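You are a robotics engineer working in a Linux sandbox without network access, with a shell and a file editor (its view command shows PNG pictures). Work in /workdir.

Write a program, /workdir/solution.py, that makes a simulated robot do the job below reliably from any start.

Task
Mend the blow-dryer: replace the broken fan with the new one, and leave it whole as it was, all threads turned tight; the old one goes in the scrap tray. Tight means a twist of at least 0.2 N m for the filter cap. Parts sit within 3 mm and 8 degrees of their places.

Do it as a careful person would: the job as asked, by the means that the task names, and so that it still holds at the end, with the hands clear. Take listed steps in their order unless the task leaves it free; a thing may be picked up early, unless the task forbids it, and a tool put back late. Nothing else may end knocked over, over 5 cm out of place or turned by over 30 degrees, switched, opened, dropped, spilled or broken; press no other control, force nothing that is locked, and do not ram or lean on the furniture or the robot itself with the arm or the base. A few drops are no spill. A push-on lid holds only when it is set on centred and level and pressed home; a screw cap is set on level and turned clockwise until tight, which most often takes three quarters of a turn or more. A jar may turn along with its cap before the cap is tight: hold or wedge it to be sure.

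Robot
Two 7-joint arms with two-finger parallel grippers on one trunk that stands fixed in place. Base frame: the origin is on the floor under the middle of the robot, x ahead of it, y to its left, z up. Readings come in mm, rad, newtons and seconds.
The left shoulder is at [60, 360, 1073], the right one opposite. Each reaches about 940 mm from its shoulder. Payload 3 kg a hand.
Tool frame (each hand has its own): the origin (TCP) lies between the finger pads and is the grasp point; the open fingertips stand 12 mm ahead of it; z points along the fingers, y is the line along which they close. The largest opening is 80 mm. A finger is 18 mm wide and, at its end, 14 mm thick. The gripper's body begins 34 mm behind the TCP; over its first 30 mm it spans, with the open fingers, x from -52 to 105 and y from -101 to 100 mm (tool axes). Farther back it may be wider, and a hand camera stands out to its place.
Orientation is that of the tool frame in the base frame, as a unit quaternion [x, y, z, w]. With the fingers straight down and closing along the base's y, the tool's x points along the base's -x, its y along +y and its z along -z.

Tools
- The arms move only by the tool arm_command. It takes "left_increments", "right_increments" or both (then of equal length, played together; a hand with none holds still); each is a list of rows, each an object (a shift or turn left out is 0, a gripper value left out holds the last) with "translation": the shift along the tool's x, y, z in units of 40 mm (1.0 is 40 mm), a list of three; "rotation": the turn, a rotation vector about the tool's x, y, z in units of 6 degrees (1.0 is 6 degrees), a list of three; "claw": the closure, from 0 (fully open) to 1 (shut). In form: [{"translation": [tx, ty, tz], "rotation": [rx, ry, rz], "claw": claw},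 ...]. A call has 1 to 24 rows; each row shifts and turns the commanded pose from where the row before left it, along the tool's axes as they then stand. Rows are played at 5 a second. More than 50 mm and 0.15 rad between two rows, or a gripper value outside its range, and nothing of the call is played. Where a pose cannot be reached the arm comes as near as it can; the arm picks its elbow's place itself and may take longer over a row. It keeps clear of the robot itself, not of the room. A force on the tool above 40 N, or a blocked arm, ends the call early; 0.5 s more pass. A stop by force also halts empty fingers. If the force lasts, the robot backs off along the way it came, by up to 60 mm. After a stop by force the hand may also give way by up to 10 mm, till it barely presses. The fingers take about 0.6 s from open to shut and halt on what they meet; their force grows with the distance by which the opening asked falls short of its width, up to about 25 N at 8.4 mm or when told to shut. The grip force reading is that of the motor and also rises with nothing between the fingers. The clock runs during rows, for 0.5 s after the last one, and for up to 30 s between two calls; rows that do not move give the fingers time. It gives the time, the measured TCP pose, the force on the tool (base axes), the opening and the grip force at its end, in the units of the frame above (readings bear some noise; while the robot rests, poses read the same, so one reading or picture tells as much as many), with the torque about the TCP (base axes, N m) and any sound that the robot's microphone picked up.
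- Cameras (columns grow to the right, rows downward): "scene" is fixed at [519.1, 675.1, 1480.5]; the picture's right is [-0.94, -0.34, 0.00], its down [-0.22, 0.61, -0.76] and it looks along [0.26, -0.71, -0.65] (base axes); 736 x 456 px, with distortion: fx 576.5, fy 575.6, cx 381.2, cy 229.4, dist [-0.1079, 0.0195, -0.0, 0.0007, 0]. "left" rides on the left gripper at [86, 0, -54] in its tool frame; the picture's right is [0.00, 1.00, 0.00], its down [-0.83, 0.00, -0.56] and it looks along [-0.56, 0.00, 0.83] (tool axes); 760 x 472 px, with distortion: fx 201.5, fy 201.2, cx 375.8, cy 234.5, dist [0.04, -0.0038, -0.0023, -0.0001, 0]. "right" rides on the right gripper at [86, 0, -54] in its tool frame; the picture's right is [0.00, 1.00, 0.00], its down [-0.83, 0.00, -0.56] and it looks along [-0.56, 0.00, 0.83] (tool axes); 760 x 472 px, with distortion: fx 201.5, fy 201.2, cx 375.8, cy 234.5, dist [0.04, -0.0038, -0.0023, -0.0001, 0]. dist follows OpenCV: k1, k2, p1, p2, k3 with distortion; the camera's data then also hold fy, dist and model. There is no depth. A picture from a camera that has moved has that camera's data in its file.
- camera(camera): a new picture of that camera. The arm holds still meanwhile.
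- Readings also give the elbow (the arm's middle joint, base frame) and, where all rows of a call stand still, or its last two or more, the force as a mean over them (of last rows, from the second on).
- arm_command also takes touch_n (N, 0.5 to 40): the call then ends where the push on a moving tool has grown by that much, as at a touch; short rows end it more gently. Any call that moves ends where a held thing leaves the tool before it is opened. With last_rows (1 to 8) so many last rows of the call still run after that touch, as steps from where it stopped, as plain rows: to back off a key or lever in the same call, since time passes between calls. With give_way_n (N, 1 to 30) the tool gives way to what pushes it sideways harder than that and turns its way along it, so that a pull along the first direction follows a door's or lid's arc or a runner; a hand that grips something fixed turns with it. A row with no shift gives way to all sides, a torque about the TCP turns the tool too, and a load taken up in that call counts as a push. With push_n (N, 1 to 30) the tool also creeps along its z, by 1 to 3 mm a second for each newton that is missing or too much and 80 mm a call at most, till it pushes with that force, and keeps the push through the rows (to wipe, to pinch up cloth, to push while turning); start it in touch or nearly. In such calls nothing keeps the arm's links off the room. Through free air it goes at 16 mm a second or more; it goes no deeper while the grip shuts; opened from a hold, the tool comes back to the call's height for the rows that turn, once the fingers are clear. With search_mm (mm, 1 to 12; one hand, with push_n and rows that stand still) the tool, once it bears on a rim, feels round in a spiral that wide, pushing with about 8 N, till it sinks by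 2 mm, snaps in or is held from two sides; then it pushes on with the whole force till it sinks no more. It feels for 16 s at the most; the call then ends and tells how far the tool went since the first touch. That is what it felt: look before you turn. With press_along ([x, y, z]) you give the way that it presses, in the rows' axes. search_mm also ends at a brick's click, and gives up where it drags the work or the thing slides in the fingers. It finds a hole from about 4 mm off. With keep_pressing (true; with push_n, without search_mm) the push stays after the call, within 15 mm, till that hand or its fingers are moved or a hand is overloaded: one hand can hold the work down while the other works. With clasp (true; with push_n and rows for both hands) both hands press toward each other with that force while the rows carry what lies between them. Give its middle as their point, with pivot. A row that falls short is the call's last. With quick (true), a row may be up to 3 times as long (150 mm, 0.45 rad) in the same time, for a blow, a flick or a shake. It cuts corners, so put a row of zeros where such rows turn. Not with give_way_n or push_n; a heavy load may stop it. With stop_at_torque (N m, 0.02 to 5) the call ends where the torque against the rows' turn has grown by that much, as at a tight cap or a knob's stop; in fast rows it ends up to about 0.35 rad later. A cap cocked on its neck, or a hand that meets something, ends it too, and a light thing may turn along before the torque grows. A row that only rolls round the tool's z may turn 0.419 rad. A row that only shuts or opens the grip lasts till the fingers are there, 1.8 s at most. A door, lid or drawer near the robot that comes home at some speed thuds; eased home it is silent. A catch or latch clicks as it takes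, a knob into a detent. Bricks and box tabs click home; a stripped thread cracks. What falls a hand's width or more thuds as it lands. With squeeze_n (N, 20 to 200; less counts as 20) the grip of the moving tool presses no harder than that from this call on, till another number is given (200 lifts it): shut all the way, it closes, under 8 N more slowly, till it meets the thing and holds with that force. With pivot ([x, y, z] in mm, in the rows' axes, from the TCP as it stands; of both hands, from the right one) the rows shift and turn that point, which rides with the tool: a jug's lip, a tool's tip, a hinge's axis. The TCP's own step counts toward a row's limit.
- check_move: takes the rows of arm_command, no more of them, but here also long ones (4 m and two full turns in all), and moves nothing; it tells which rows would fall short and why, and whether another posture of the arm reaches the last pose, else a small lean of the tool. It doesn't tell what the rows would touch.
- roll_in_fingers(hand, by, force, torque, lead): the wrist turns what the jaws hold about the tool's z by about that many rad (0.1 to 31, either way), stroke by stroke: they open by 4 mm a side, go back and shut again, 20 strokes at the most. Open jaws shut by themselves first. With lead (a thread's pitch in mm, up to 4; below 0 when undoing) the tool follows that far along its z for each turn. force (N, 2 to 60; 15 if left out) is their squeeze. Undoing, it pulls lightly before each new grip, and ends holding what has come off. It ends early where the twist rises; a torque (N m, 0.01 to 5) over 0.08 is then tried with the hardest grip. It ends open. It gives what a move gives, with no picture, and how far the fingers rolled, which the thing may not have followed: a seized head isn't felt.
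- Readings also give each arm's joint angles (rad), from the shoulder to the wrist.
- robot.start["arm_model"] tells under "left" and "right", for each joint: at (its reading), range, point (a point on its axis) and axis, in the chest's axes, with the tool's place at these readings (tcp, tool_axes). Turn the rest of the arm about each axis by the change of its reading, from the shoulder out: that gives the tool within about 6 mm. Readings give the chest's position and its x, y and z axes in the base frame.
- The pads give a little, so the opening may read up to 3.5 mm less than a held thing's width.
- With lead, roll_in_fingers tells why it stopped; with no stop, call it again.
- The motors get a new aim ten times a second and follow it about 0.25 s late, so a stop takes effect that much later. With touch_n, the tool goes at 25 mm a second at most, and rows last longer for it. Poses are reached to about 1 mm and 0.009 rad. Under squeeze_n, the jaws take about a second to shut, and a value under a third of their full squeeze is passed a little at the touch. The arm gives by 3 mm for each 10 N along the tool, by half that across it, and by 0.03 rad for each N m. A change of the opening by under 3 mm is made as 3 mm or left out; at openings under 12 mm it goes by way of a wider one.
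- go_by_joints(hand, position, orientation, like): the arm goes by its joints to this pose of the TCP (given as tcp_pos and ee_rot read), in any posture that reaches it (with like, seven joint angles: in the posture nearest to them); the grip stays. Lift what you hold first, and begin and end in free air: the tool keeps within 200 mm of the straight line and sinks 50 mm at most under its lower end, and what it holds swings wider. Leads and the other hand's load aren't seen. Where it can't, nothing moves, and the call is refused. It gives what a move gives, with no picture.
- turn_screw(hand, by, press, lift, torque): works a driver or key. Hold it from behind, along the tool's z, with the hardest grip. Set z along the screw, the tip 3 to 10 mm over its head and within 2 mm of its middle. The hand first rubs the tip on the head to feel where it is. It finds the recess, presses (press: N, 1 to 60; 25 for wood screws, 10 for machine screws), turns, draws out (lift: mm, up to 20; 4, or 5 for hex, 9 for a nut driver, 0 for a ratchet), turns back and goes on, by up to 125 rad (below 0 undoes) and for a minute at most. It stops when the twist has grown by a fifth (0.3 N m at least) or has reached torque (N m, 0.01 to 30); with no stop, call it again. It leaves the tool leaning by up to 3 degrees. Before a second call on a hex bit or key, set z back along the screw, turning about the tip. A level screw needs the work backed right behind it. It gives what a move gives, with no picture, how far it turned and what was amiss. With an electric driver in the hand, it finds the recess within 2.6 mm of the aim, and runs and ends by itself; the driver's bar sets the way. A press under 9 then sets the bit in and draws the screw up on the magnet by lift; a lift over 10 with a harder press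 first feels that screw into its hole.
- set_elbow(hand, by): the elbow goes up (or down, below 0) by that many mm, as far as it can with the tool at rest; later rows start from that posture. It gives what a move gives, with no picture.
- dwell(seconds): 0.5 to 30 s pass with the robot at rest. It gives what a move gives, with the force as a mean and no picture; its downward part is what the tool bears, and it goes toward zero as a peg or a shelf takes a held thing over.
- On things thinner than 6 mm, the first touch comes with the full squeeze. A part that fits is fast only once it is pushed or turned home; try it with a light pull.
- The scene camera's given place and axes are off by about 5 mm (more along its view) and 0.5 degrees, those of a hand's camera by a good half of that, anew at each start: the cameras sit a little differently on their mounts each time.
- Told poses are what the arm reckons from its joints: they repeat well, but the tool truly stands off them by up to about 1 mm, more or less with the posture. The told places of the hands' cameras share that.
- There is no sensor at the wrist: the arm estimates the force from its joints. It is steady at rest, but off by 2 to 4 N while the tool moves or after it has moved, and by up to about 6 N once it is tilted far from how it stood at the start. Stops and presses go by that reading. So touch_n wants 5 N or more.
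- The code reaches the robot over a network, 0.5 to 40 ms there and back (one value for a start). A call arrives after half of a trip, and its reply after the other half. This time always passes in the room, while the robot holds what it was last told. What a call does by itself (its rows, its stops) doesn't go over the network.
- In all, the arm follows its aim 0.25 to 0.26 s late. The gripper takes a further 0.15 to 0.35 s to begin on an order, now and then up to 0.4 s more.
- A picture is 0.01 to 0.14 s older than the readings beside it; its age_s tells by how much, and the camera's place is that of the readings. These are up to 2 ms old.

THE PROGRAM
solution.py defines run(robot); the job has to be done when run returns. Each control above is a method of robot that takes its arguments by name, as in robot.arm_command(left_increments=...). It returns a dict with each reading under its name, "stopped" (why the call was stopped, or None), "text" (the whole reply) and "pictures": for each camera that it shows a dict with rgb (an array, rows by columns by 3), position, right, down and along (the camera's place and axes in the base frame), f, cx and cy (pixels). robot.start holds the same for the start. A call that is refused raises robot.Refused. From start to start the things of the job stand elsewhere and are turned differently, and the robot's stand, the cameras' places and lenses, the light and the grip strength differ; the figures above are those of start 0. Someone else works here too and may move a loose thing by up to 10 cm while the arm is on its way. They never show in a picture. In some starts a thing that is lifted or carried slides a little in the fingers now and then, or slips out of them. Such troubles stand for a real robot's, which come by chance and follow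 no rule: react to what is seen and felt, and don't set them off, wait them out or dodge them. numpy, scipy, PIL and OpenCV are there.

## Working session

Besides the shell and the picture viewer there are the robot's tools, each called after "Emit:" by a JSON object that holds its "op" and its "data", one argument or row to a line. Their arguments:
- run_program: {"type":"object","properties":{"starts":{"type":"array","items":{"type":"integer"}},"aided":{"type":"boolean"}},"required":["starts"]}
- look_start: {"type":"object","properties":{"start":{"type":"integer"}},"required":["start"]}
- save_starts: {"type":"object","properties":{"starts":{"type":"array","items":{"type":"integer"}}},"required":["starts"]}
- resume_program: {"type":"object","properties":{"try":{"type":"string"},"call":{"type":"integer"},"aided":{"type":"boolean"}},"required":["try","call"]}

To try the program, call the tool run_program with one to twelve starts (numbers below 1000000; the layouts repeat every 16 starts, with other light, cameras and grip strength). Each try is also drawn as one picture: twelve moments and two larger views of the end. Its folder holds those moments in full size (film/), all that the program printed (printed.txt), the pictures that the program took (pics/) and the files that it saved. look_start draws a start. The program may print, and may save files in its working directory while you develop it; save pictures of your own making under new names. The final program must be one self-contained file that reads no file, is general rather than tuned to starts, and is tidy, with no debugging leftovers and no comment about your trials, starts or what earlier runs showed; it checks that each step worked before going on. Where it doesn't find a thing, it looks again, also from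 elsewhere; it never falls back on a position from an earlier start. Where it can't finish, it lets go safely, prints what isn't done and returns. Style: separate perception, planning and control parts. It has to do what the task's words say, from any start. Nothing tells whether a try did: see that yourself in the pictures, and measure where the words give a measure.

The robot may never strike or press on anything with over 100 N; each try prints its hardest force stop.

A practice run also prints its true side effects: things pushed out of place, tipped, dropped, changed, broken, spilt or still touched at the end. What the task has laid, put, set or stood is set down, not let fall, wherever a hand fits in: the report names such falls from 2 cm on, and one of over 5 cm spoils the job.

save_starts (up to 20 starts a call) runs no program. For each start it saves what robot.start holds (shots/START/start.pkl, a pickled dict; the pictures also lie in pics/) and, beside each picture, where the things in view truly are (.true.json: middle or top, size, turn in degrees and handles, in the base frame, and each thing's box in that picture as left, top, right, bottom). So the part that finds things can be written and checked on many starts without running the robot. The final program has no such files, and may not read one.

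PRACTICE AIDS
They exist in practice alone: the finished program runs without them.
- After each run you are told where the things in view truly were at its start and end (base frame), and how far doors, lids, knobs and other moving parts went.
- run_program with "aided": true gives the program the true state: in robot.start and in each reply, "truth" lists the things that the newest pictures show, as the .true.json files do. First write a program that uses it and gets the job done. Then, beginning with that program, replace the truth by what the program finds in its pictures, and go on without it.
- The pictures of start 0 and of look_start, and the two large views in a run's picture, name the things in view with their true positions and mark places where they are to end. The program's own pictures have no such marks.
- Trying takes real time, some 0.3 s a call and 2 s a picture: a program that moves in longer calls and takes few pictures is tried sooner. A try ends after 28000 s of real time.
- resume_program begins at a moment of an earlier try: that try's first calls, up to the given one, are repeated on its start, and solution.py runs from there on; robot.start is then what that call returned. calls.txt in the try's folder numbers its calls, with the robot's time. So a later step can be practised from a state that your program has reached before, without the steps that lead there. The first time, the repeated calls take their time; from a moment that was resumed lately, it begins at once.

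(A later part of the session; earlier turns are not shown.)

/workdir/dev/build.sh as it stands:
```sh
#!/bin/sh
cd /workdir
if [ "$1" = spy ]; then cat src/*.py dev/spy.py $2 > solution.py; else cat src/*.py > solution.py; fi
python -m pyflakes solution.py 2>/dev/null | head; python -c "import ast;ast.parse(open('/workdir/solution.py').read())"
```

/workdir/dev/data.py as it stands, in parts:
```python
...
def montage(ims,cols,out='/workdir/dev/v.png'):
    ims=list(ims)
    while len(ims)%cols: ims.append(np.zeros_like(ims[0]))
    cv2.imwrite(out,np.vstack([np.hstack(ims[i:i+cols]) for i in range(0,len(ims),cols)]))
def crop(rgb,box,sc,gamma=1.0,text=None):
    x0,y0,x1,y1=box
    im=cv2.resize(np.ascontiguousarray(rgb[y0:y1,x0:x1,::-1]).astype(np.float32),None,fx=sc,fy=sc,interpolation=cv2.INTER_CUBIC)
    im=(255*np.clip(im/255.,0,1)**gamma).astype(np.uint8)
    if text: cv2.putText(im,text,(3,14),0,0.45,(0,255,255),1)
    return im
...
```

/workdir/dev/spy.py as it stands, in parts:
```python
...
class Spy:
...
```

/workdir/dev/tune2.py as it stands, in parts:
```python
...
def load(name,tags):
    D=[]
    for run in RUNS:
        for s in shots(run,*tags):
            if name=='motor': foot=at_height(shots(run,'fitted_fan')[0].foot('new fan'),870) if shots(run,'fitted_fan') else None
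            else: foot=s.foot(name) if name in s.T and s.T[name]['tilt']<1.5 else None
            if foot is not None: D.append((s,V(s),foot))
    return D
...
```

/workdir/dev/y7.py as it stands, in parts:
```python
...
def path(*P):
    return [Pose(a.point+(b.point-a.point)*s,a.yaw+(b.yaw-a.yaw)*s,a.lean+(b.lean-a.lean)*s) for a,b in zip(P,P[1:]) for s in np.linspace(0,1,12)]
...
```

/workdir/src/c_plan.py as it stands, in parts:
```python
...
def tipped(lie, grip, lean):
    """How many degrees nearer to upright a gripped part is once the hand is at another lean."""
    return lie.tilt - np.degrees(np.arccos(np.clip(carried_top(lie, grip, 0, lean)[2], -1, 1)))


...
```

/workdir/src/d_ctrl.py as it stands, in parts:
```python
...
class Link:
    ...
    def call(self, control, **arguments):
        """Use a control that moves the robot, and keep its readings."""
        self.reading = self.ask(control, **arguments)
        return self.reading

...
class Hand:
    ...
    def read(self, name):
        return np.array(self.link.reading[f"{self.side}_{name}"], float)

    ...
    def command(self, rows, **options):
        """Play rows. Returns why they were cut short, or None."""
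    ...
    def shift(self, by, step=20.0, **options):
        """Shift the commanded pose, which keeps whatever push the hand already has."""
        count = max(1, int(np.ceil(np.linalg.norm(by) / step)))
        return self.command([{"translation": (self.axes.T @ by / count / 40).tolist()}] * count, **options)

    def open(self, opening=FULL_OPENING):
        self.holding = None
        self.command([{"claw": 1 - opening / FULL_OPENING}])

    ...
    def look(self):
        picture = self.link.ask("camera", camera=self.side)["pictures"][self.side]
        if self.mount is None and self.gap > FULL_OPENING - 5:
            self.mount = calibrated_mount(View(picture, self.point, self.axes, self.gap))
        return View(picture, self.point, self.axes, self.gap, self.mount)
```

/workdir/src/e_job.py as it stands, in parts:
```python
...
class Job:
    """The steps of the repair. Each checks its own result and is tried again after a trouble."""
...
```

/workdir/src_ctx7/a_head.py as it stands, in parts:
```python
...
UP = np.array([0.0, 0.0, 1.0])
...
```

View /workdir/runs/039_start58/film.png

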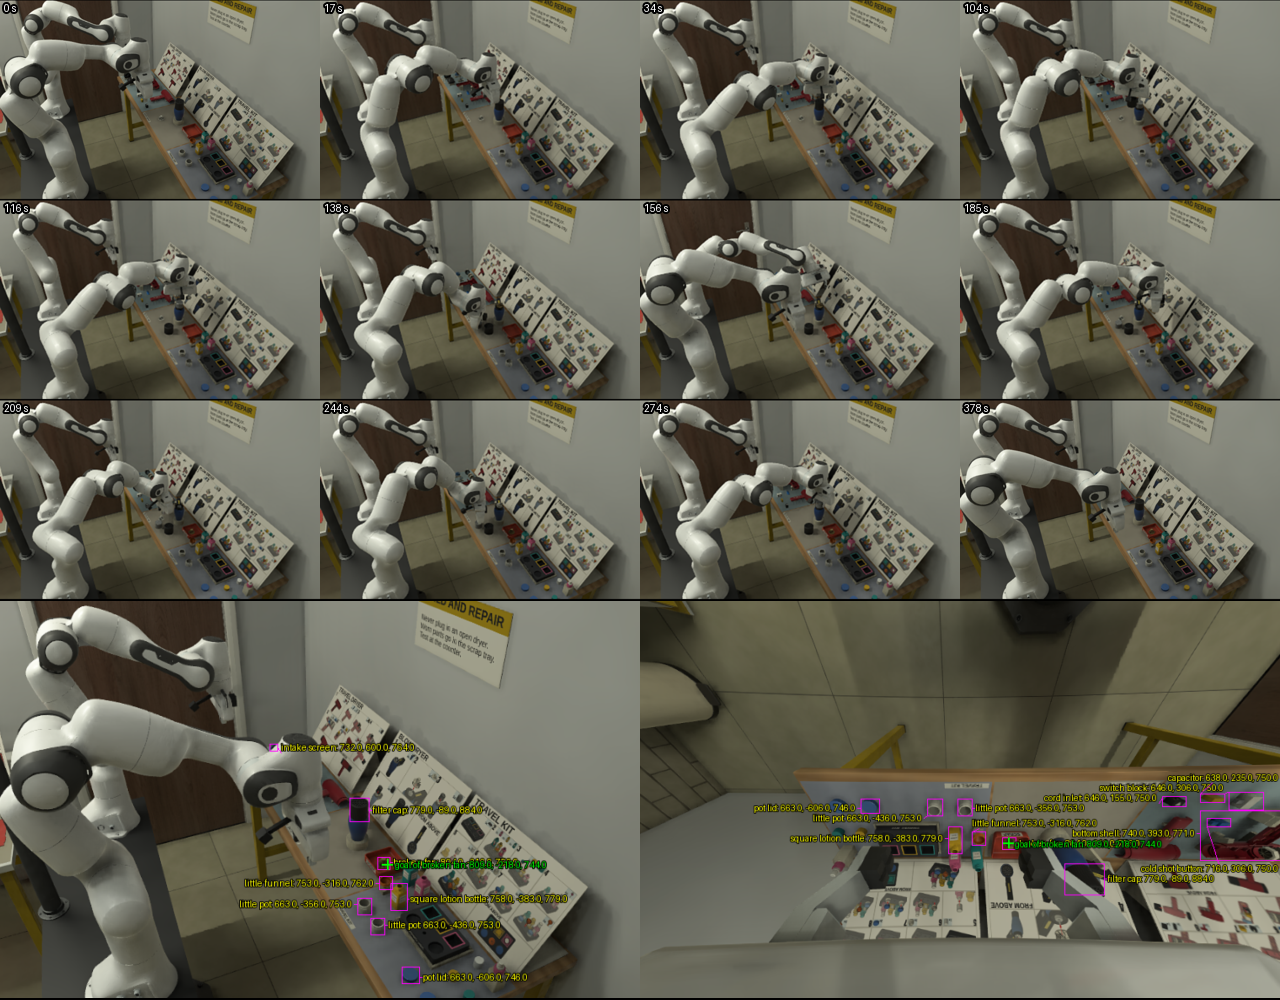

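```bash
cd /workdir; cat > dev/q8.py <<'E'
from env import *
import json
def pic(run,n):
    f=glob.glob(f'/workdir/runs/{run}/pics/{n:03d}_*.png')[0]; return cv2.imread(f)[:,:,::-1],json.load(open(f[:-4]+'.json'))
ims=[]
for run,ns in (('039_start49',(188,192,210,231,234)),('039_start51',(206,209,230,251,254))):
    for n in ns:
        rgb,j=pic(run,n); ims.append(crop(rgb,(230,90,530,390),0.9,0.8,text=f'{run[-2:]} {n} '+str(np.round(j['position']).astype(int))))
montage(ims,5)
E
cd dev; python q8.py
```

```text
(no output)
```

View /workdir/dev/v.png

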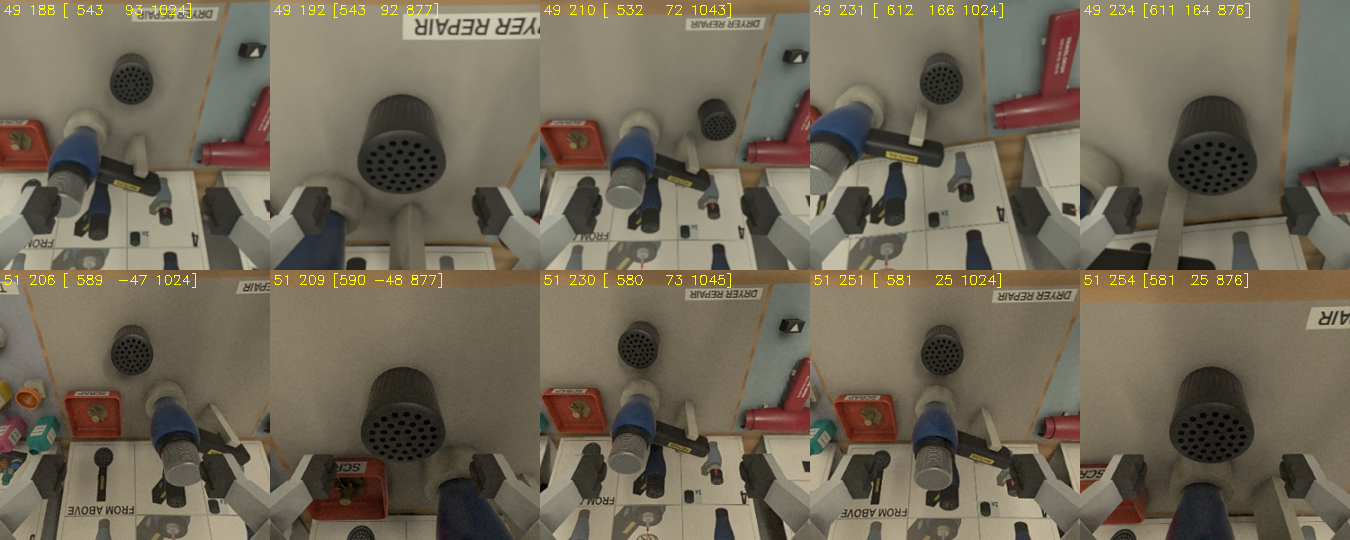

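```bash
cd /workdir; cat > dev/verify.py <<'E'
from env import *
import json
ims=[]
runs=sorted(glob.glob(f'/workdir/runs/{sys.argv[1]}_*'),key=lambda r:int(r.split('start')[-1]))
for z,name in ((981,'fan'),(988.5,'basket'),(996,'cap')):
    for run in runs:
        F=sorted(glob.glob(run+'/pics/*.json')); J=[(f,json.load(open(f))) for f in F if 'true' not in f]
        f=[f for f,j in J if abs(j['position'][2]-z)<3.2 and 'scene' not in f][-1]
        ims.append(crop(cv2.imread(f[:-5]+'.png')[:,:,::-1],(315,175,435,315),0.95,0.8,text=run[-2:]+' '+os.path.basename(f)[:3]))
montage(ims,len(runs))
E
cd dev; python verify.py 039
```

```text
(no output)
```

View /workdir/dev/v.png

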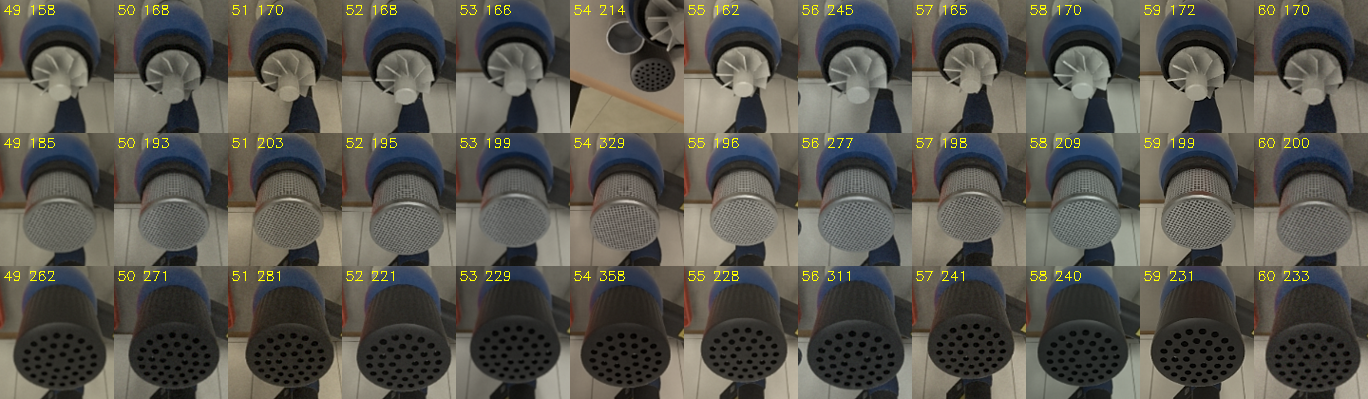

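```bash
cd /workdir; md5sum solution.py dev/clean_v2.py; grep -n "#" solution.py | grep -v -- "-----" | cut -c1-150
```

```text
af356aca31d4ddd660f6a4ed91110e20  solution.py
af356aca31d4ddd660f6a4ed91110e20  dev/clean_v2.py
146:# Perception
325:# Edges of things round their z axis: kind, radius, height or heights over the foot, and the change going outward.
583:# The parts that can be stood up after a fall: their contours, and the lightness that tells top from open end.
585:# Tilts and yaws of such a part, either end up: standing, lying, and propped against something.
712:# Planning
719:# Over the bench: here a hand passes over everything, even with a part that has slid down in its fingers.
724:# The gripper's body, its camera and the forearm's end, as corners in the tool frame.
1078:# Control
1267:# The job
1273:# How far above its seat a part is still clear of the dryer, and below what height it counts as gone in.
1343:    # Moving about
1370:    # Looking
1473:    # Taking and setting down
1592:    # The steps
```

Emit:
{"op": "run_program", "data": {
  "starts": [61,62,63,64,65,66,67,68,69,70,71,74],
  "aided": false
}}

```text
start 61: the program ran to its end; ended at 481 s after 279 calls; force stops 0; side effects: none; picture: runs/040_start61/film.png
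truly, at the start (base frame, mm): new fan middle [708.0, 249.0, 752.0], turned -74.0 degrees; filter cap middle [778.0, 112.0, 884.0], turned -25.0 degrees; scrap tray top [808.0, -18.0, 744.0], turned -90.0 degrees; little pot middle [663.0, -156.0, 753.0], turned -90.0 degrees; little funnel middle [753.0, -116.0, 762.0], turned -90.0 degrees; square lotion bottle middle [758.0, -183.0, 779.0], turned -82.0 degrees; little pot middle [663.0, -236.0, 753.0], turned -90.0 degrees; square shampoo bottle middle [838.0, -116.0, 779.0], turned -82.0 degrees; square spray bottle middle [838.0, -183.0, 779.0], turned -82.0 degrees; scrap tray middle [808.0, -18.0, 753.0], turned -90.0 degrees; kit caddy middle [788.0, -321.0, 754.0], turned -90.0 degrees; blow-dryer body middle [800.0, 158.0, 813.0], turned -25.0 degrees; cord inlet middle [646.0, 355.0, 750.0], turned -90.0 degrees; pot lid middle [663.0, -406.0, 746.0], turned -90.0 degrees; capacitor middle [638.0, 435.0, 750.0], turned -90.0 degrees
truly, at the end (base frame, mm): lint basket middle [778.0, 112.0, 883.0], turned -12.0 degrees; filter cap middle [778.0, 112.0, 884.0], turned 56.0 degrees; broken fan middle [808.0, -36.0, 756.0], turned -5.0 degrees; scrap tray top [809.0, -18.0, 744.0], turned -90.0 degrees; capacitor middle [638.0, 435.0, 750.0], turned -90.0 degrees; cord inlet middle [646.0, 355.0, 750.0], turned -90.0 degrees; pot lid middle [663.0, -406.0, 746.0], turned -90.0 degrees; switch block middle [646.0, 506.0, 750.0], turned -90.0 degrees; little pot middle [663.0, -236.0, 753.0], turned -90.0 degrees; cold shot button middle [716.0, 506.0, 750.0], turned -90.0 degrees; little pot middle [663.0, -156.0, 753.0], turned -90.0 degrees; bottle cap middle [758.0, -456.0, 748.0], turned -90.0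 degrees; kit caddy middle [788.0, -321.0, 754.0], turned -90.0 degrees; top shell middle [780.0, 398.0, 763.0], turned -90.0 degrees; square lotion bottle middle [758.0, -183.0, 779.0], turned -82.0 degrees
Trying again, because the filter cap slipped out of the fingers.
Trying again, because the filter cap slipped out of the fingers.
Trying again, because the lint basket slipped out of the fingers.
The blow-dryer is mended.

start 62: the program ran to its end; ended at 454 s after 256 calls; force stops 0; side effects: none; picture: runs/040_start62/film.png
truly, at the start (base frame, mm): new fan middle [689.0, 123.0, 752.0], turned -81.0 degrees; filter cap middle [778.0, 12.0, 884.0], turned -25.0 degrees; scrap tray top [808.0, -118.0, 744.0], turned -90.0 degrees; cord inlet middle [646.0, 255.0, 750.0], turned -90.0 degrees; capacitor middle [638.0, 335.0, 750.0], turned -90.0 degrees; little pot middle [663.0, -256.0, 753.0], turned -90.0 degrees; little pot middle [663.0, -336.0, 753.0], turned -90.0 degrees; little funnel middle [753.0, -216.0, 762.0], turned -90.0 degrees; square lotion bottle middle [758.0, -283.0, 779.0], turned -82.0 degrees; switch block middle [646.0, 407.0, 750.0], turned -90.0 degrees; blow-dryer body middle [800.0, 58.0, 813.0], turned -25.0 degrees; cold shot button middle [716.0, 407.0, 750.0], turned -90.0 degrees; top shell middle [780.0, 298.0, 763.0], turned -90.0 degrees; square shampoo bottle middle [838.0, -216.0, 779.0], turned -82.0 degrees; square spray bottle middle [838.0, -283.0, 779.0], turned -82.0 degrees
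truly, at the end (base frame, mm): lint basket middle [778.0, 13.0, 883.0], turned -27.0 degrees; filter cap middle [778.0, 13.0, 884.0], turned -27.0 degrees; broken fan middle [801.0, -117.0, 756.0], turned -105.0 degrees; scrap tray top [810.0, -117.0, 744.0], turned -90.0 degrees; capacitor middle [638.0, 335.0, 750.0], turned -90.0 degrees; switch block middle [646.0, 407.0, 750.0], turned -90.0 degrees; little pot middle [663.0, -336.0, 753.0], turned -90.0 degrees; cord inlet middle [646.0, 255.0, 750.0], turned -90.0 degrees; little pot middle [663.0, -256.0, 753.0], turned -90.0 degrees; pot lid middle [663.0, -506.0, 746.0], turned -90.0 degrees; cold shot button middle [716.0, 407.0, 750.0], turned -90.0 degrees; square lotion bottle middle [758.0, -283.0, 779.0], turned -82.0 degrees; bottom shell middle [740.0, 493.0, 771.0], turned -90.0 degrees; little funnel middle [753.0, -216.0, 762.0], turned -90.0 degrees; kit caddy middle [788.0, -421.0, 754.0], turned -90.0 degrees; top shell middle [780.0, 298.0, 763.0], turned -90.0 degrees
Trying again, because the lint basket slipped out of the fingers.
The blow-dryer is mended.

start 63: the program ran to its end; ended at 351 s after 196 calls; force stops 0; side effects: none; picture: runs/040_start63/film.png
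truly, at the start (base frame, mm): new fan middle [574.0, 157.0, 752.0], turned -127.0 degrees; filter cap middle [728.0, 112.0, 884.0], turned -25.0 degrees; scrap tray top [758.0, -18.0, 744.0], turned -90.0 degrees; square lotion bottle middle [708.0, -183.0, 779.0], turned -82.0 degrees; little pot middle [613.0, -156.0, 753.0], turned -90.0 degrees; little funnel middle [703.0, -116.0, 762.0], turned -90.0 degrees; little pot middle [613.0, -236.0, 753.0], turned -90.0 degrees; cord inlet middle [596.0, 355.0, 750.0], turned -90.0 degrees; square spray bottle middle [788.0, -183.0, 779.0], turned -82.0 degrees; square shampoo bottle middle [788.0, -116.0, 779.0], turned -82.0 degrees; capacitor middle [588.0, 435.0, 750.0], turned -90.0 degrees; kit caddy middle [738.0, -321.0, 754.0], turned -90.0 degrees; scrap tray middle [758.0, -18.0, 753.0], turned -90.0 degrees; pot lid middle [613.0, -406.0, 746.0], turned -90.0 degrees; switch block middle [596.0, 507.0, 750.0], turned -90.0 degrees; blow-dryer body middle [750.0, 158.0, 813.0], turned -25.0 degrees
truly, at the end (base frame, mm): lint basket middle [727.0, 113.0, 883.0], turned -25.0 degrees; filter cap middle [728.0, 113.0, 884.0], turned -28.0 degrees; broken fan middle [755.0, -19.0, 756.0], turned -126.0 degrees; scrap tray top [759.0, -18.0, 744.0], turned -90.0 degrees; cord inlet middle [596.0, 355.0, 750.0], turned -90.0 degrees; capacitor middle [588.0, 435.0, 750.0], turned -90.0 degrees; pot lid middle [613.0, -406.0, 746.0], turned -90.0 degrees; switch block middle [596.0, 507.0, 750.0], turned -90.0 degrees; little pot middle [613.0, -236.0, 753.0], turned -90.0 degrees; cold shot button middle [666.0, 506.0, 750.0], turned -90.0 degrees; bottle cap middle [708.0, -456.0, 748.0], turned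 -90.0 degrees; kit caddy middle [738.0, -321.0, 754.0], turned -90.0 degrees; little pot middle [613.0, -156.0, 753.0], turned -90.0 degrees; top shell middle [730.0, 398.0, 763.0], turned -90.0 degrees; square lotion bottle middle [708.0, -183.0, 779.0], turned -82.0 degrees; bottom shell middle [690.0, 593.0, 771.0], turned -90.0 degrees
The blow-dryer is mended.

start 64: the program ran to its end; ended at 357 s after 200 calls; force stops 0; side effects: none; picture: runs/040_start64/film.png
truly, at the start (base frame, mm): new fan middle [661.0, 149.0, 752.0], turned -91.0 degrees; filter cap middle [778.0, 112.0, 884.0], turned -25.0 degrees; scrap tray top [808.0, -18.0, 744.0], turned -90.0 degrees; little pot middle [663.0, -156.0, 753.0], turned -90.0 degrees; little pot middle [663.0, -236.0, 753.0], turned -90.0 degrees; cord inlet middle [646.0, 355.0, 750.0], turned -90.0 degrees; little funnel middle [753.0, -116.0, 762.0], turned -90.0 degrees; square lotion bottle middle [758.0, -183.0, 779.0], turned -82.0 degrees; capacitor middle [638.0, 435.0, 750.0], turned -90.0 degrees; blow-dryer body middle [800.0, 158.0, 813.0], turned -25.0 degrees; square shampoo bottle middle [838.0, -116.0, 779.0], turned -82.0 degrees; square spray bottle middle [838.0, -183.0, 779.0], turned -82.0 degrees; switch block middle [646.0, 506.0, 750.0], turned -90.0 degrees; scrap tray middle [808.0, -18.0, 753.0], turned -90.0 degrees; kit caddy middle [788.0, -321.0, 754.0], turned -90.0 degrees; pot lid middle [663.0, -406.0, 746.0], turned -90.0 degrees
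truly, at the end (base frame, mm): lint basket middle [777.0, 112.0, 883.0], turned -24.0 degrees; filter cap middle [778.0, 112.0, 884.0], turned -28.0 degrees; broken fan middle [792.0, -34.0, 756.0], turned -75.0 degrees; scrap tray top [808.0, -18.0, 744.0], turned -90.0 degrees; capacitor middle [638.0, 435.0, 750.0], turned -90.0 degrees; cord inlet middle [646.0, 355.0, 750.0], turned -90.0 degrees; pot lid middle [663.0, -406.0, 746.0], turned -90.0 degrees; switch block middle [646.0, 506.0, 750.0], turned -90.0 degrees; little pot middle [663.0, -236.0, 753.0], turned -90.0 degrees; cold shot button middle [716.0, 506.0, 750.0], turned -90.0 degrees; bottle cap middle [758.0, -456.0, 748.0], turned -90.0 degrees; little pot middle [663.0, -156.0, 753.0], turned -90.0 degrees; kit caddy middle [788.0, -321.0, 754.0], turned -90.0 degrees; top shell middle [780.0, 398.0, 763.0], turned -90.0 degrees; square lotion bottle middle [758.0, -183.0, 779.0], turned -82.0 degrees
The blow-dryer is mended.

start 65: the program ran to its end; ended at 198 s after 100 calls; force stops 7, the hardest at 55 N; side effects: sd body tipped; sd body was pushed out of place; picture: runs/040_start65/film.png
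truly, at the start (base frame, mm): new fan middle [709.0, 174.0, 752.0], turned -117.0 degrees; filter cap middle [728.0, 12.0, 884.0], turned -25.0 degrees; scrap tray top [758.0, -118.0, 744.0], turned -90.0 degrees; little funnel middle [703.0, -216.0, 762.0], turned -90.0 degrees; square lotion bottle middle [708.0, -283.0, 779.0], turned -82.0 degrees; square shampoo bottle middle [788.0, -216.0, 779.0], turned -82.0 degrees; cord inlet middle [596.0, 255.0, 750.0], turned -90.0 degrees; little pot middle [613.0, -256.0, 753.0], turned -90.0 degrees; blow-dryer body middle [750.0, 58.0, 813.0], turned -25.0 degrees; square spray bottle middle [788.0, -283.0, 779.0], turned -82.0 degrees; capacitor middle [588.0, 335.0, 750.0], turned -90.0 degrees; scrap tray middle [758.0, -118.0, 753.0], turned -90.0 degrees; little pot middle [613.0, -336.0, 753.0], turned -90.0 degrees; switch block middle [596.0, 407.0, 750.0], turned -90.0 degrees; top shell middle [730.0, 298.0, 763.0], turned -90.0 degrees; cold shot button middle [666.0, 406.0, 750.0], turned -90.0 degrees
truly, at the end (base frame, mm): lint basket middle [849.0, -7.0, 801.0], turned 83.0 degrees; new fan middle [709.0, 174.0, 752.0], turned -117.0 degrees; filter cap middle [849.0, -7.0, 804.0], turned 84.0 degrees; scrap tray top [758.0, -118.0, 744.0], turned -90.0 degrees; capacitor middle [588.0, 335.0, 750.0], turned -90.0 degrees; switch block middle [596.0, 407.0, 750.0], turned -90.0 degrees; little pot middle [613.0, -336.0, 753.0], turned -90.0 degrees; cord inlet middle [596.0, 255.0, 750.0], turned -90.0 degrees; little pot middle [613.0, -256.0, 753.0], turned -90.0 degrees; cold shot button middle [666.0, 406.0, 750.0], turned -90.0 degrees; pot lid middle [613.0, -506.0, 746.0], turned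 -90.0 degrees; square lotion bottle middle [708.0, -283.0, 779.0], turned -82.0 degrees; bottom shell middle [690.0, 493.0, 771.0], turned -90.0 degrees; little funnel middle [703.0, -216.0, 762.0], turned -90.0 degrees; kit caddy middle [738.0, -421.0, 754.0], turned -90.0 degrees; top shell middle [730.0, 298.0, 763.0], turned -90.0 degrees
Trying again, because the filter cap slipped out of the fingers.
Trying again, because the filter cap did not come off its thread.
Trying again, because the left arm did not get through: stopped in row 5 (left hand): the force on the tool passed its limit at 52 N (the readings are from after the stop); the commanded pose is now the measured one.
Trying again, because the left arm did not get through: stopped in row 3 (left hand): the force on the tool passed its limit at 40 N (the readings are from after the stop); the commanded pose is now the measured one.
Trying again, because the left arm did not get through: stopped in row 3 (left hand): the force on the tool passed its limit at 44 N (the readings are from after the stop); the commanded pose is now the measured one.
Trying again, because the left arm did not get through: stopped in row 2 (left hand): the force on the tool passed its limit at 55 N (the readings are from after the stop); the commanded pose is now the measured one.
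Trying again, because the left arm did not get through: stopped in row 2 (left hand): the force on the tool passed its limit at 42 N (the readings are from after the stop); the commanded pose is now the measured one.
Could not take off the filter cap, because the left arm did not get through: stopped in row 3 (left hand): the force on the tool passed its limit at 40 N (the readings are from after the stop); the commanded pose is now the measured one.
The left hand could not be cleared, because the left arm did not get through: stopped in row 2 (left hand): the force on the tool passed its limit at 40 N (the readings are from after the stop); the commanded pose is now the measured one.
Not done: take off the filter cap; take out the lint basket; put the broken fan in the scrap tray; press the new fan on; put the lint basket back; screw the filter cap tight.

start 66: the program ran to its end; ended at 376 s after 213 calls; force stops 0; side effects: none; picture: runs/040_start66/film.png
truly, at the start (base frame, mm): lint basket middle [728.0, 62.0, 883.0], turned -25.0 degrees; new fan middle [791.0, 228.0, 752.0], turned -83.0 degrees; filter cap middle [728.0, 62.0, 884.0], turned -25.0 degrees; scrap tray top [758.0, -68.0, 744.0], turned -90.0 degrees; cord inlet middle [596.0, 305.0, 750.0], turned -90.0 degrees; blow-dryer body middle [750.0, 108.0, 813.0], turned -25.0 degrees; little funnel middle [703.0, -166.0, 762.0], turned -90.0 degrees; square lotion bottle middle [708.0, -233.0, 779.0], turned -82.0 degrees; top shell middle [730.0, 348.0, 763.0], turned -90.0 degrees; capacitor middle [588.0, 385.0, 750.0], turned -90.0 degrees; little pot middle [613.0, -206.0, 753.0], turned -90.0 degrees; square shampoo bottle middle [788.0, -166.0, 779.0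], turned -82.0 degrees; square spray bottle middle [788.0, -233.0, 779.0], turned -82.0 degrees; little pot middle [613.0, -286.0, 753.0], turned -90.0 degrees; cold shot button middle [666.0, 457.0, 750.0], turned -90.0 degrees; switch block middle [596.0, 457.0, 750.0], turned -90.0 degrees
truly, at the end (base frame, mm): lint basket middle [728.0, 63.0, 883.0], turned -26.0 degrees; filter cap middle [728.0, 63.0, 884.0], turned -26.0 degrees; broken fan middle [757.0, -67.0, 756.0], turned -114.0 degrees; scrap tray top [761.0, -68.0, 744.0], turned -90.0 degrees; capacitor middle [588.0, 385.0, 750.0], turned -90.0 degrees; cord inlet middle [596.0, 305.0, 750.0], turned -90.0 degrees; switch block middle [596.0, 457.0, 750.0], turned -90.0 degrees; pot lid middle [613.0, -456.0, 746.0], turned -90.0 degrees; little pot middle [613.0, -286.0, 753.0], turned -90.0 degrees; cold shot button middle [666.0, 457.0, 750.0], turned -90.0 degrees; little pot middle [613.0, -206.0, 753.0], turned -90.0 degrees; square lotion bottle middle [708.0, -233.0, 779.0], turned -82.0 degrees; kit caddy middle [738.0, -371.0, 754.0], turned -90.0 degrees; top shell middle [730.0, 348.0, 763.0], turned -90.0 degrees; bottle cap middle [708.0, -506.0, 748.0], turned -90.0 degrees; bottom shell middle [690.0, 543.0, 771.0], turned -90.0 degrees
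The blow-dryer is mended.

start 67: the program ran to its end; ended at 523 s after 307 calls; force stops 0; side effects: none; picture: runs/040_start67/film.png
truly, at the start (base frame, mm): new fan middle [680.0, 128.0, 752.0], turned -111.0 degrees; filter cap middle [778.0, 12.0, 884.0], turned -25.0 degrees; scrap tray top [808.0, -118.0, 744.0], turned -90.0 degrees; cord inlet middle [646.0, 255.0, 750.0], turned -90.0 degrees; capacitor middle [638.0, 335.0, 750.0], turned -90.0 degrees; switch block middle [646.0, 406.0, 750.0], turned -90.0 degrees; top shell middle [780.0, 298.0, 763.0], turned -90.0 degrees; blow-dryer body middle [800.0, 58.0, 813.0], turned -25.0 degrees; cold shot button middle [716.0, 406.0, 750.0], turned -90.0 degrees; little pot middle [663.0, -256.0, 753.0], turned -90.0 degrees; bottom shell middle [740.0, 493.0, 771.0], turned -90.0 degrees; little pot middle [663.0, -336.0, 753.0], turned -90.0 degrees
truly, at the end (base frame, mm): lint basket middle [778.0, 12.0, 883.0], turned -23.0 degrees; filter cap middle [778.0, 12.0, 884.0], turned 55.0 degrees; broken fan middle [805.0, -117.0, 756.0], turned -115.0 degrees; scrap tray top [808.0, -118.0, 744.0], turned -90.0 degrees; capacitor middle [638.0, 335.0, 750.0], turned -90.0 degrees; switch block middle [646.0, 406.0, 750.0], turned -90.0 degrees; little pot middle [663.0, -336.0, 753.0], turned -90.0 degrees; cord inlet middle [646.0, 255.0, 750.0], turned -90.0 degrees; little pot middle [663.0, -256.0, 753.0], turned -90.0 degrees; pot lid middle [663.0, -506.0, 746.0], turned -90.0 degrees; cold shot button middle [716.0, 406.0, 750.0], turned -90.0 degrees; square lotion bottle middle [758.0, -283.0, 779.0], turned -82.0 degrees; bottom shell middle [740.0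, 493.0, 771.0], turned -90.0 degrees; little funnel middle [753.0, -216.0, 762.0], turned -90.0 degrees; kit caddy middle [788.0, -421.0, 754.0], turned -90.0 degrees; top shell middle [780.0, 298.0, 763.0], turned -90.0 degrees
Trying again, because the filter cap slipped out of the fingers.
Trying again, because the new fan has slid in the fingers.
Trying again, because the filter cap slipped out of the fingers.
The blow-dryer is mended.

start 68: the program ran to its end; ended at 390 s after 225 calls; force stops 0; side effects: none; picture: runs/040_start68/film.png
truly, at the start (base frame, mm): new fan middle [594.0, 69.0, 752.0], turned -91.0 degrees; filter cap middle [728.0, -38.0, 884.0], turned -25.0 degrees; scrap tray top [758.0, -168.0, 744.0], turned -90.0 degrees; cord inlet middle [596.0, 205.0, 750.0], turned -90.0 degrees; capacitor middle [588.0, 285.0, 750.0], turned -90.0 degrees; little pot middle [613.0, -306.0, 753.0], turned -90.0 degrees; little pot middle [613.0, -386.0, 753.0], turned -90.0 degrees; switch block middle [596.0, 357.0, 750.0], turned -90.0 degrees; top shell middle [730.0, 248.0, 763.0], turned -90.0 degrees; little funnel middle [703.0, -266.0, 762.0], turned -90.0 degrees; square lotion bottle middle [708.0, -333.0, 779.0], turned -82.0 degrees; cold shot button middle [666.0, 357.0, 750.0], turned -90.0 degrees; blow-dryer body middle [750.0, 8.0, 813.0], turned -25.0 degrees; bottom shell middle [690.0, 443.0, 771.0], turned -90.0 degrees; square shampoo bottle middle [788.0, -266.0, 779.0], turned -82.0 degrees
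truly, at the end (base frame, mm): new fan middle [728.0, -38.0, 883.0], turned -92.0 degrees; filter cap middle [728.0, -38.0, 884.0], turned 152.0 degrees; broken fan middle [756.0, -169.0, 756.0], turned -105.0 degrees; scrap tray top [758.0, -168.0, 744.0], turned -90.0 degrees; switch block middle [596.0, 357.0, 750.0], turned -90.0 degrees; little pot middle [613.0, -386.0, 753.0], turned -90.0 degrees; capacitor middle [588.0, 285.0, 750.0], turned -90.0 degrees; little pot middle [613.0, -306.0, 753.0], turned -90.0 degrees; cold shot button middle [666.0, 357.0, 750.0], turned -90.0 degrees; square lotion bottle middle [708.0, -333.0, 779.0], turned -82.0 degrees; cord inlet middle [596.0, 205.0, 750.0], turned -90.0 degrees; bottom shell middle [690.0, 443.0, 771.0], turned -90.0 degrees; pot lid middle [613.0, -556.0, 746.0], turned -90.0 degrees; little funnel middle [703.0, -266.0, 762.0], turned -90.0 degrees; mouth grille middle [682.0, 570.0, 761.0], turned 0.0 degrees; kit caddy middle [738.0, -471.0, 754.0], turned -90.0 degrees
The blow-dryer is mended.

start 69: the program ran to its end; ended at 359 s after 211 calls; force stops 0; side effects: none; picture: runs/040_start69/film.png
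truly, at the start (base frame, mm): new fan middle [646.0, 103.0, 752.0], turned -80.0 degrees; filter cap middle [778.0, 62.0, 884.0], turned -25.0 degrees; scrap tray top [808.0, -68.0, 744.0], turned -90.0 degrees; little pot middle [663.0, -206.0, 753.0], turned -90.0 degrees; square lotion bottle middle [758.0, -233.0, 779.0], turned -82.0 degrees; little pot middle [663.0, -286.0, 753.0], turned -90.0 degrees; little funnel middle [753.0, -166.0, 762.0], turned -90.0 degrees; cord inlet middle [646.0, 305.0, 750.0], turned -90.0 degrees; capacitor middle [638.0, 385.0, 750.0], turned -90.0 degrees; blow-dryer body middle [800.0, 108.0, 813.0], turned -25.0 degrees; square spray bottle middle [838.0, -233.0, 779.0], turned -82.0 degrees; square shampoo bottle middle [838.0, -166.0, 779.0], turned -82.0 degrees; top shell middle [780.0, 348.0, 763.0], turned -90.0 degrees; switch block middle [646.0, 456.0, 750.0], turned -90.0 degrees; cold shot button middle [716.0, 456.0, 750.0], turned -90.0 degrees; kit caddy middle [788.0, -371.0, 754.0], turned -90.0 degrees
truly, at the end (base frame, mm): lint basket middle [778.0, 62.0, 883.0], turned -25.0 degrees; filter cap middle [778.0, 62.0, 884.0], turned -26.0 degrees; broken fan middle [805.0, -68.0, 756.0], turned -116.0 degrees; scrap tray top [808.0, -68.0, 744.0], turned -90.0 degrees; capacitor middle [638.0, 385.0, 750.0], turned -90.0 degrees; cord inlet middle [646.0, 305.0, 750.0], turned -90.0 degrees; switch block middle [646.0, 456.0, 750.0], turned -90.0 degrees; pot lid middle [663.0, -456.0, 746.0], turned -90.0 degrees; little pot middle [663.0, -286.0, 753.0], turned -90.0 degrees; cold shot button middle [716.0, 456.0, 750.0], turned -90.0 degrees; little pot middle [663.0, -206.0, 753.0], turned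 -90.0 degrees; square lotion bottle middle [758.0, -233.0, 779.0], turned -82.0 degrees; kit caddy middle [788.0, -371.0, 754.0], turned -90.0 degrees; bottle cap middle [758.0, -506.0, 748.0], turned -90.0 degrees; bottom shell middle [740.0, 543.0, 771.0], turned -90.0 degrees; top shell middle [780.0, 348.0, 763.0], turned -90.0 degrees
The blow-dryer is mended.

start 70: the program ran to its end; ended at 365 s after 214 calls; force stops 0; side effects: none; picture: runs/040_start70/film.png
truly, at the start (base frame, mm): new fan middle [574.0, 135.0, 752.0], turned -119.0 degrees; filter cap middle [728.0, 12.0, 884.0], turned -25.0 degrees; scrap tray top [758.0, -118.0, 744.0], turned -90.0 degrees; cord inlet middle [596.0, 255.0, 750.0], turned -90.0 degrees; top shell middle [730.0, 298.0, 763.0], turned -90.0 degrees; capacitor middle [588.0, 335.0, 750.0], turned -90.0 degrees; little pot middle [613.0, -256.0, 753.0], turned -90.0 degrees; blow-dryer body middle [750.0, 58.0, 813.0], turned -25.0 degrees; little funnel middle [703.0, -216.0, 762.0], turned -90.0 degrees; square lotion bottle middle [708.0, -283.0, 779.0], turned -82.0 degrees; cold shot button middle [666.0, 406.0, 750.0], turned -90.0 degrees; switch block middle [596.0, 407.0, 750.0], turned -90.0 degrees; little pot middle [613.0, -336.0, 753.0], turned -90.0 degrees; square shampoo bottle middle [788.0, -216.0, 779.0], turned -82.0 degrees; square spray bottle middle [788.0, -283.0, 779.0], turned -82.0 degrees; scrap tray middle [758.0, -118.0, 753.0], turned -90.0 degrees
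truly, at the end (base frame, mm): lint basket middle [729.0, 13.0, 883.0], turned -25.0 degrees; filter cap middle [728.0, 13.0, 884.0], turned -24.0 degrees; broken fan middle [752.0, -116.0, 756.0], turned -113.0 degrees; scrap tray top [760.0, -118.0, 744.0], turned -90.0 degrees; capacitor middle [588.0, 335.0, 750.0], turned -90.0 degrees; switch block middle [596.0, 407.0, 750.0], turned -90.0 degrees; little pot middle [613.0, -336.0, 753.0], turned -90.0 degrees; cord inlet middle [596.0, 255.0, 750.0], turned -90.0 degrees; little pot middle [613.0, -256.0, 753.0], turned -90.0 degrees; cold shot button middle [666.0, 406.0, 750.0], turned -90.0 degrees; pot lid middle [613.0, -506.0, 746.0], turned -90.0 degrees; square lotion bottle middle [708.0, -283.0, 779.0], turned -82.0 degrees; bottom shell middle [690.0, 493.0, 771.0], turned -90.0 degrees; kit caddy middle [738.0, -421.0, 754.0], turned -90.0 degrees; little funnel middle [703.0, -216.0, 762.0], turned -90.0 degrees; top shell middle [730.0, 298.0, 763.0], turned -90.0 degrees
The blow-dryer is mended.

start 71: the program ran to its end; ended at 423 s after 232 calls; force stops 0; side effects: none; picture: runs/040_start71/film.png
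truly, at the start (base frame, mm): lint basket middle [728.0, 12.0, 883.0], turned -25.0 degrees; new fan middle [739.0, 185.0, 752.0], turned -92.0 degrees; filter cap middle [728.0, 12.0, 884.0], turned -25.0 degrees; scrap tray top [758.0, -118.0, 744.0], turned -90.0 degrees; cord inlet middle [596.0, 255.0, 750.0], turned -90.0 degrees; capacitor middle [588.0, 335.0, 750.0], turned -90.0 degrees; blow-dryer body middle [750.0, 58.0, 813.0], turned -25.0 degrees; little funnel middle [703.0, -216.0, 762.0], turned -90.0 degrees; square lotion bottle middle [708.0, -283.0, 779.0], turned -82.0 degrees; little pot middle [613.0, -256.0, 753.0], turned -90.0 degrees; top shell middle [730.0, 298.0, 763.0], turned -90.0 degrees; little pot middle [613.0, -336.0, 753.0], turned -90.0 degrees; switch block middle [596.0, 407.0, 750.0], turned -90.0 degrees; square shampoo bottle middle [788.0, -216.0, 779.0], turned -82.0 degrees; cold shot button middle [666.0, 406.0, 750.0], turned -90.0 degrees; square spray bottle middle [788.0, -283.0, 779.0], turned -82.0 degrees
truly, at the end (base frame, mm): lint basket middle [728.0, 13.0, 883.0], turned -32.0 degrees; filter cap middle [728.0, 12.0, 884.0], turned -27.0 degrees; broken fan middle [757.0, -120.0, 756.0], turned -115.0 degrees; scrap tray top [759.0, -118.0, 744.0], turned -90.0 degrees; capacitor middle [588.0, 335.0, 750.0], turned -90.0 degrees; switch block middle [596.0, 407.0, 750.0], turned -90.0 degrees; little pot middle [613.0, -336.0, 753.0], turned -90.0 degrees; cord inlet middle [596.0, 255.0, 750.0], turned -90.0 degrees; little pot middle [613.0, -256.0, 753.0], turned -90.0 degrees; pot lid middle [613.0, -506.0, 746.0], turned -90.0 degrees; cold shot button middle [666.0, 406.0, 750.0],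 turned -90.0 degrees; square lotion bottle middle [708.0, -283.0, 779.0], turned -82.0 degrees; bottom shell middle [690.0, 493.0, 771.0], turned -90.0 degrees; kit caddy middle [738.0, -421.0, 754.0], turned -90.0 degrees; little funnel middle [703.0, -216.0, 762.0], turned -90.0 degrees; top shell middle [730.0, 298.0, 763.0], turned -90.0 degrees
Trying again, because the lint basket slipped out of the fingers.
The blow-dryer is mended.

start 74: the program ran to its end; ended at 382 s after 215 calls; force stops 0; side effects: none; picture: runs/040_start74/film.png
truly, at the start (base frame, mm): new fan middle [687.0, -10.0, 752.0], turned -83.0 degrees; filter cap middle [778.0, -88.0, 884.0], turned -25.0 degrees; scrap tray top [808.0, -218.0, 744.0], turned -90.0 degrees; cord inlet middle [646.0, 155.0, 750.0], turned -90.0 degrees; capacitor middle [638.0, 235.0, 750.0], turned -90.0 degrees; little pot middle [663.0, -356.0, 753.0], turned -90.0 degrees; little funnel middle [753.0, -316.0, 762.0], turned -90.0 degrees; square lotion bottle middle [758.0, -383.0, 779.0], turned -82.0 degrees; little pot middle [663.0, -436.0, 753.0], turned -90.0 degrees; switch block middle [646.0, 306.0, 750.0], turned -90.0 degrees; blow-dryer body middle [800.0, -42.0, 813.0], turned -25.0 degrees; square shampoo bottle middle [838.0, -316.0, 779.0], turned -82.0 degrees; square spray bottle middle [838.0, -383.0, 779.0], turned -82.0 degrees; cold shot button middle [716.0, 306.0, 750.0], turned -90.0 degrees; top shell middle [780.0, 198.0, 763.0], turned -90.0 degrees; scrap tray middle [808.0, -218.0, 753.0], turned -90.0 degrees
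truly, at the end (base frame, mm): new fan middle [779.0, -88.0, 883.0], turned -93.0 degrees; filter cap middle [779.0, -88.0, 884.0], turned 155.0 degrees; broken fan middle [801.0, -217.0, 756.0], turned -95.0 degrees; scrap tray top [809.0, -218.0, 744.0], turned -90.0 degrees; switch block middle [646.0, 306.0, 750.0], turned -90.0 degrees; little pot middle [663.0, -356.0, 753.0], turned -90.0 degrees; little pot middle [663.0, -436.0, 753.0], turned -90.0 degrees; capacitor middle [638.0, 235.0, 750.0], turned -90.0 degrees; cold shot button middle [716.0, 306.0, 750.0], turned -90.0 degrees; square lotion bottle middle [758.0, -383.0, 779.0], turned -82.0 degrees; little funnel middle [753.0, -316.0, 762.0], turned -90.0 degrees; bottom shell middle [740.0, 393.0, 771.0], turned -90.0 degrees; mouth grille middle [732.0, 520.0, 761.0], turned 0.0 degrees; cord inlet middle [646.0, 155.0, 750.0], turned -90.0 degrees; pot lid middle [663.0, -606.0, 746.0], turned -90.0 degrees; intake screen middle [732.0, 600.0, 764.0], turned 0.0 degrees
The blow-dryer is mended.
```

```bash
cd /workdir
cat runs/040_start65/calls.txt | sed -n '32,100p' | awk '{print $1,$2,$4}' | tr '\n' ';'; ls runs/040_start65/pics/*.png | xargs -n1 basename | tr '\n' ' '; ls runs/040_start65 runs/040_start65/film
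```

```text
32 36.9 camera;33 37.8 arm_command;34 38.5 arm_command;35 40.6 arm_command;36 42.2 arm_command;37 103.9 roll_in_fingers;38 105.6 arm_command;39 107.0 arm_command;40 108.5 arm_command;41 113.2 arm_command;42 114.5 arm_command;43 114.5 camera;44 117.0 arm_command;45 117.7 arm_command;46 117.7 camera;47 120.5 arm_command;48 121.2 arm_command;49 121.2 camera;50 123.7 arm_command;51 124.4 arm_command;52 124.4 camera;53 125.4 arm_command;54 126.1 arm_command;55 126.8 arm_command;56 127.5 arm_command;57 129.6 arm_command;58 131.2 arm_command;59 151.8 roll_in_fingers;60 153.1 arm_command;61 154.2 arm_command;62 154.9 arm_command;63 158.6 arm_command;64 159.3 arm_command;65 159.3 camera;66 161.8 arm_command;67 162.5 arm_command;68 162.5 camera;69 163.5 arm_command;70 164.2 arm_command;71 164.9 arm_command;72 165.6 arm_command;73 166.3 arm_command;74 168.4 arm_command;75 170.1 arm_command;76 172.0 arm_command;77 172.7 check_move;78 174.1 arm_command;79 175.5 arm_command;80 176.2 check_move;81 177.2 arm_command;82 177.9 check_move;83 178.8 arm_command;84 179.9 arm_command;85 180.6 check_move;86 181.4 arm_command;87 182.1 check_move;88 183.0 arm_command;89 183.6 check_move;90 184.5 arm_command;91 185.5 arm_command;92 186.2 check_move;93 187.1 arm_command;94 188.8 arm_command;95 189.5 arm_command;96 191.4 arm_command;97 192.4 arm_command;98 193.5 arm_command;99 194.8 arm_command;100 197.7 arm_command;000_left.png 000_right.png 000_scene.png 005_left.png 006_right.png 010_right.png 012_right.png 014_right.png 018_left.png 020_left.png 023_left.png 026_left.png 030_left.png 034_left.png 037_left.png 051_left.png 054_left.png 058_left.png 061_left.png 076_left.png 080_left.png runs/040_start65:
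calls.txt
film
film.png
pics
printed.txt
solution.py

runs/040_start65/film:
00_0s.png
01_6s.png
02_19s.png
03_26s.png
04_39s.png
05_104s.png
06_120s.png
07_128s.png
08_162s.png
09_172s.png
10_191s.png
11_198s.png
```

View /workdir/runs/040_start65/film.png

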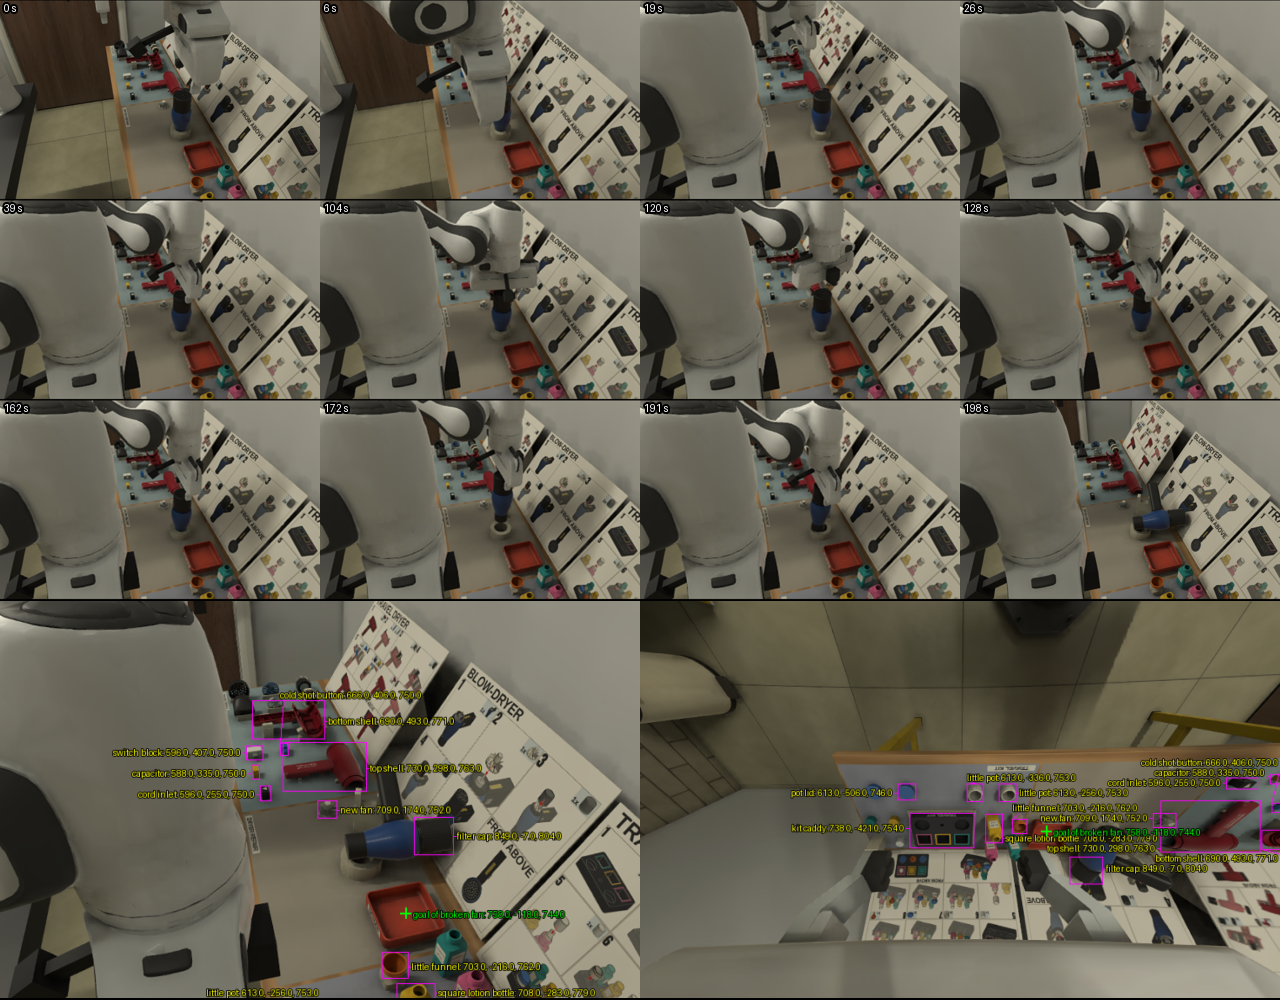

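```bash
cd /workdir; cat > dev/t_cap.py <<'E'

def run(robot):
    global SPY
    SPY=Spy(robot); job=SPY.job=Job(SPY); h=job.hands['left']
    def show(tag):
        v=h.look(); k=SPY.known
        print(tag,'tcp',h.point,'F',h.read('wrist_force'),'cap',k['filter cap']['centre'],k['filter cap']['yaw'],k['filter cap']['tilt'],'gap',round(h.gap,1))
    print(robot.start['text'][-200:].split('chest axes')[-1][60:])
    show('start')
    r=SPY.roll_in_fingers(hand='left',by=-16,force=25,torque=0.8,lead=-3); job.link.reading=r
    print([l for l in r['text'].split('\n') if not l.startswith(('left','right','chest','time'))]); show('rolled')
    h.command([{'claw':1.0}]); show('shut')
    for i in range(4):
        h.shift(5*UP,step=2.5); r=job.link.call('dwell',seconds=0.5); show('lift')
    h.shift(-20*UP,step=4); show('down')
    r=SPY.roll_in_fingers(hand='left',by=-16,force=25,torque=0.8,lead=-3); job.link.reading=r
    print([l for l in r['text'].split('\n') if not l.startswith(('left','right','chest','time'))]); show('rolled')
E
dev/build.sh spy dev/t_cap.py
```

```text
(no output)
```

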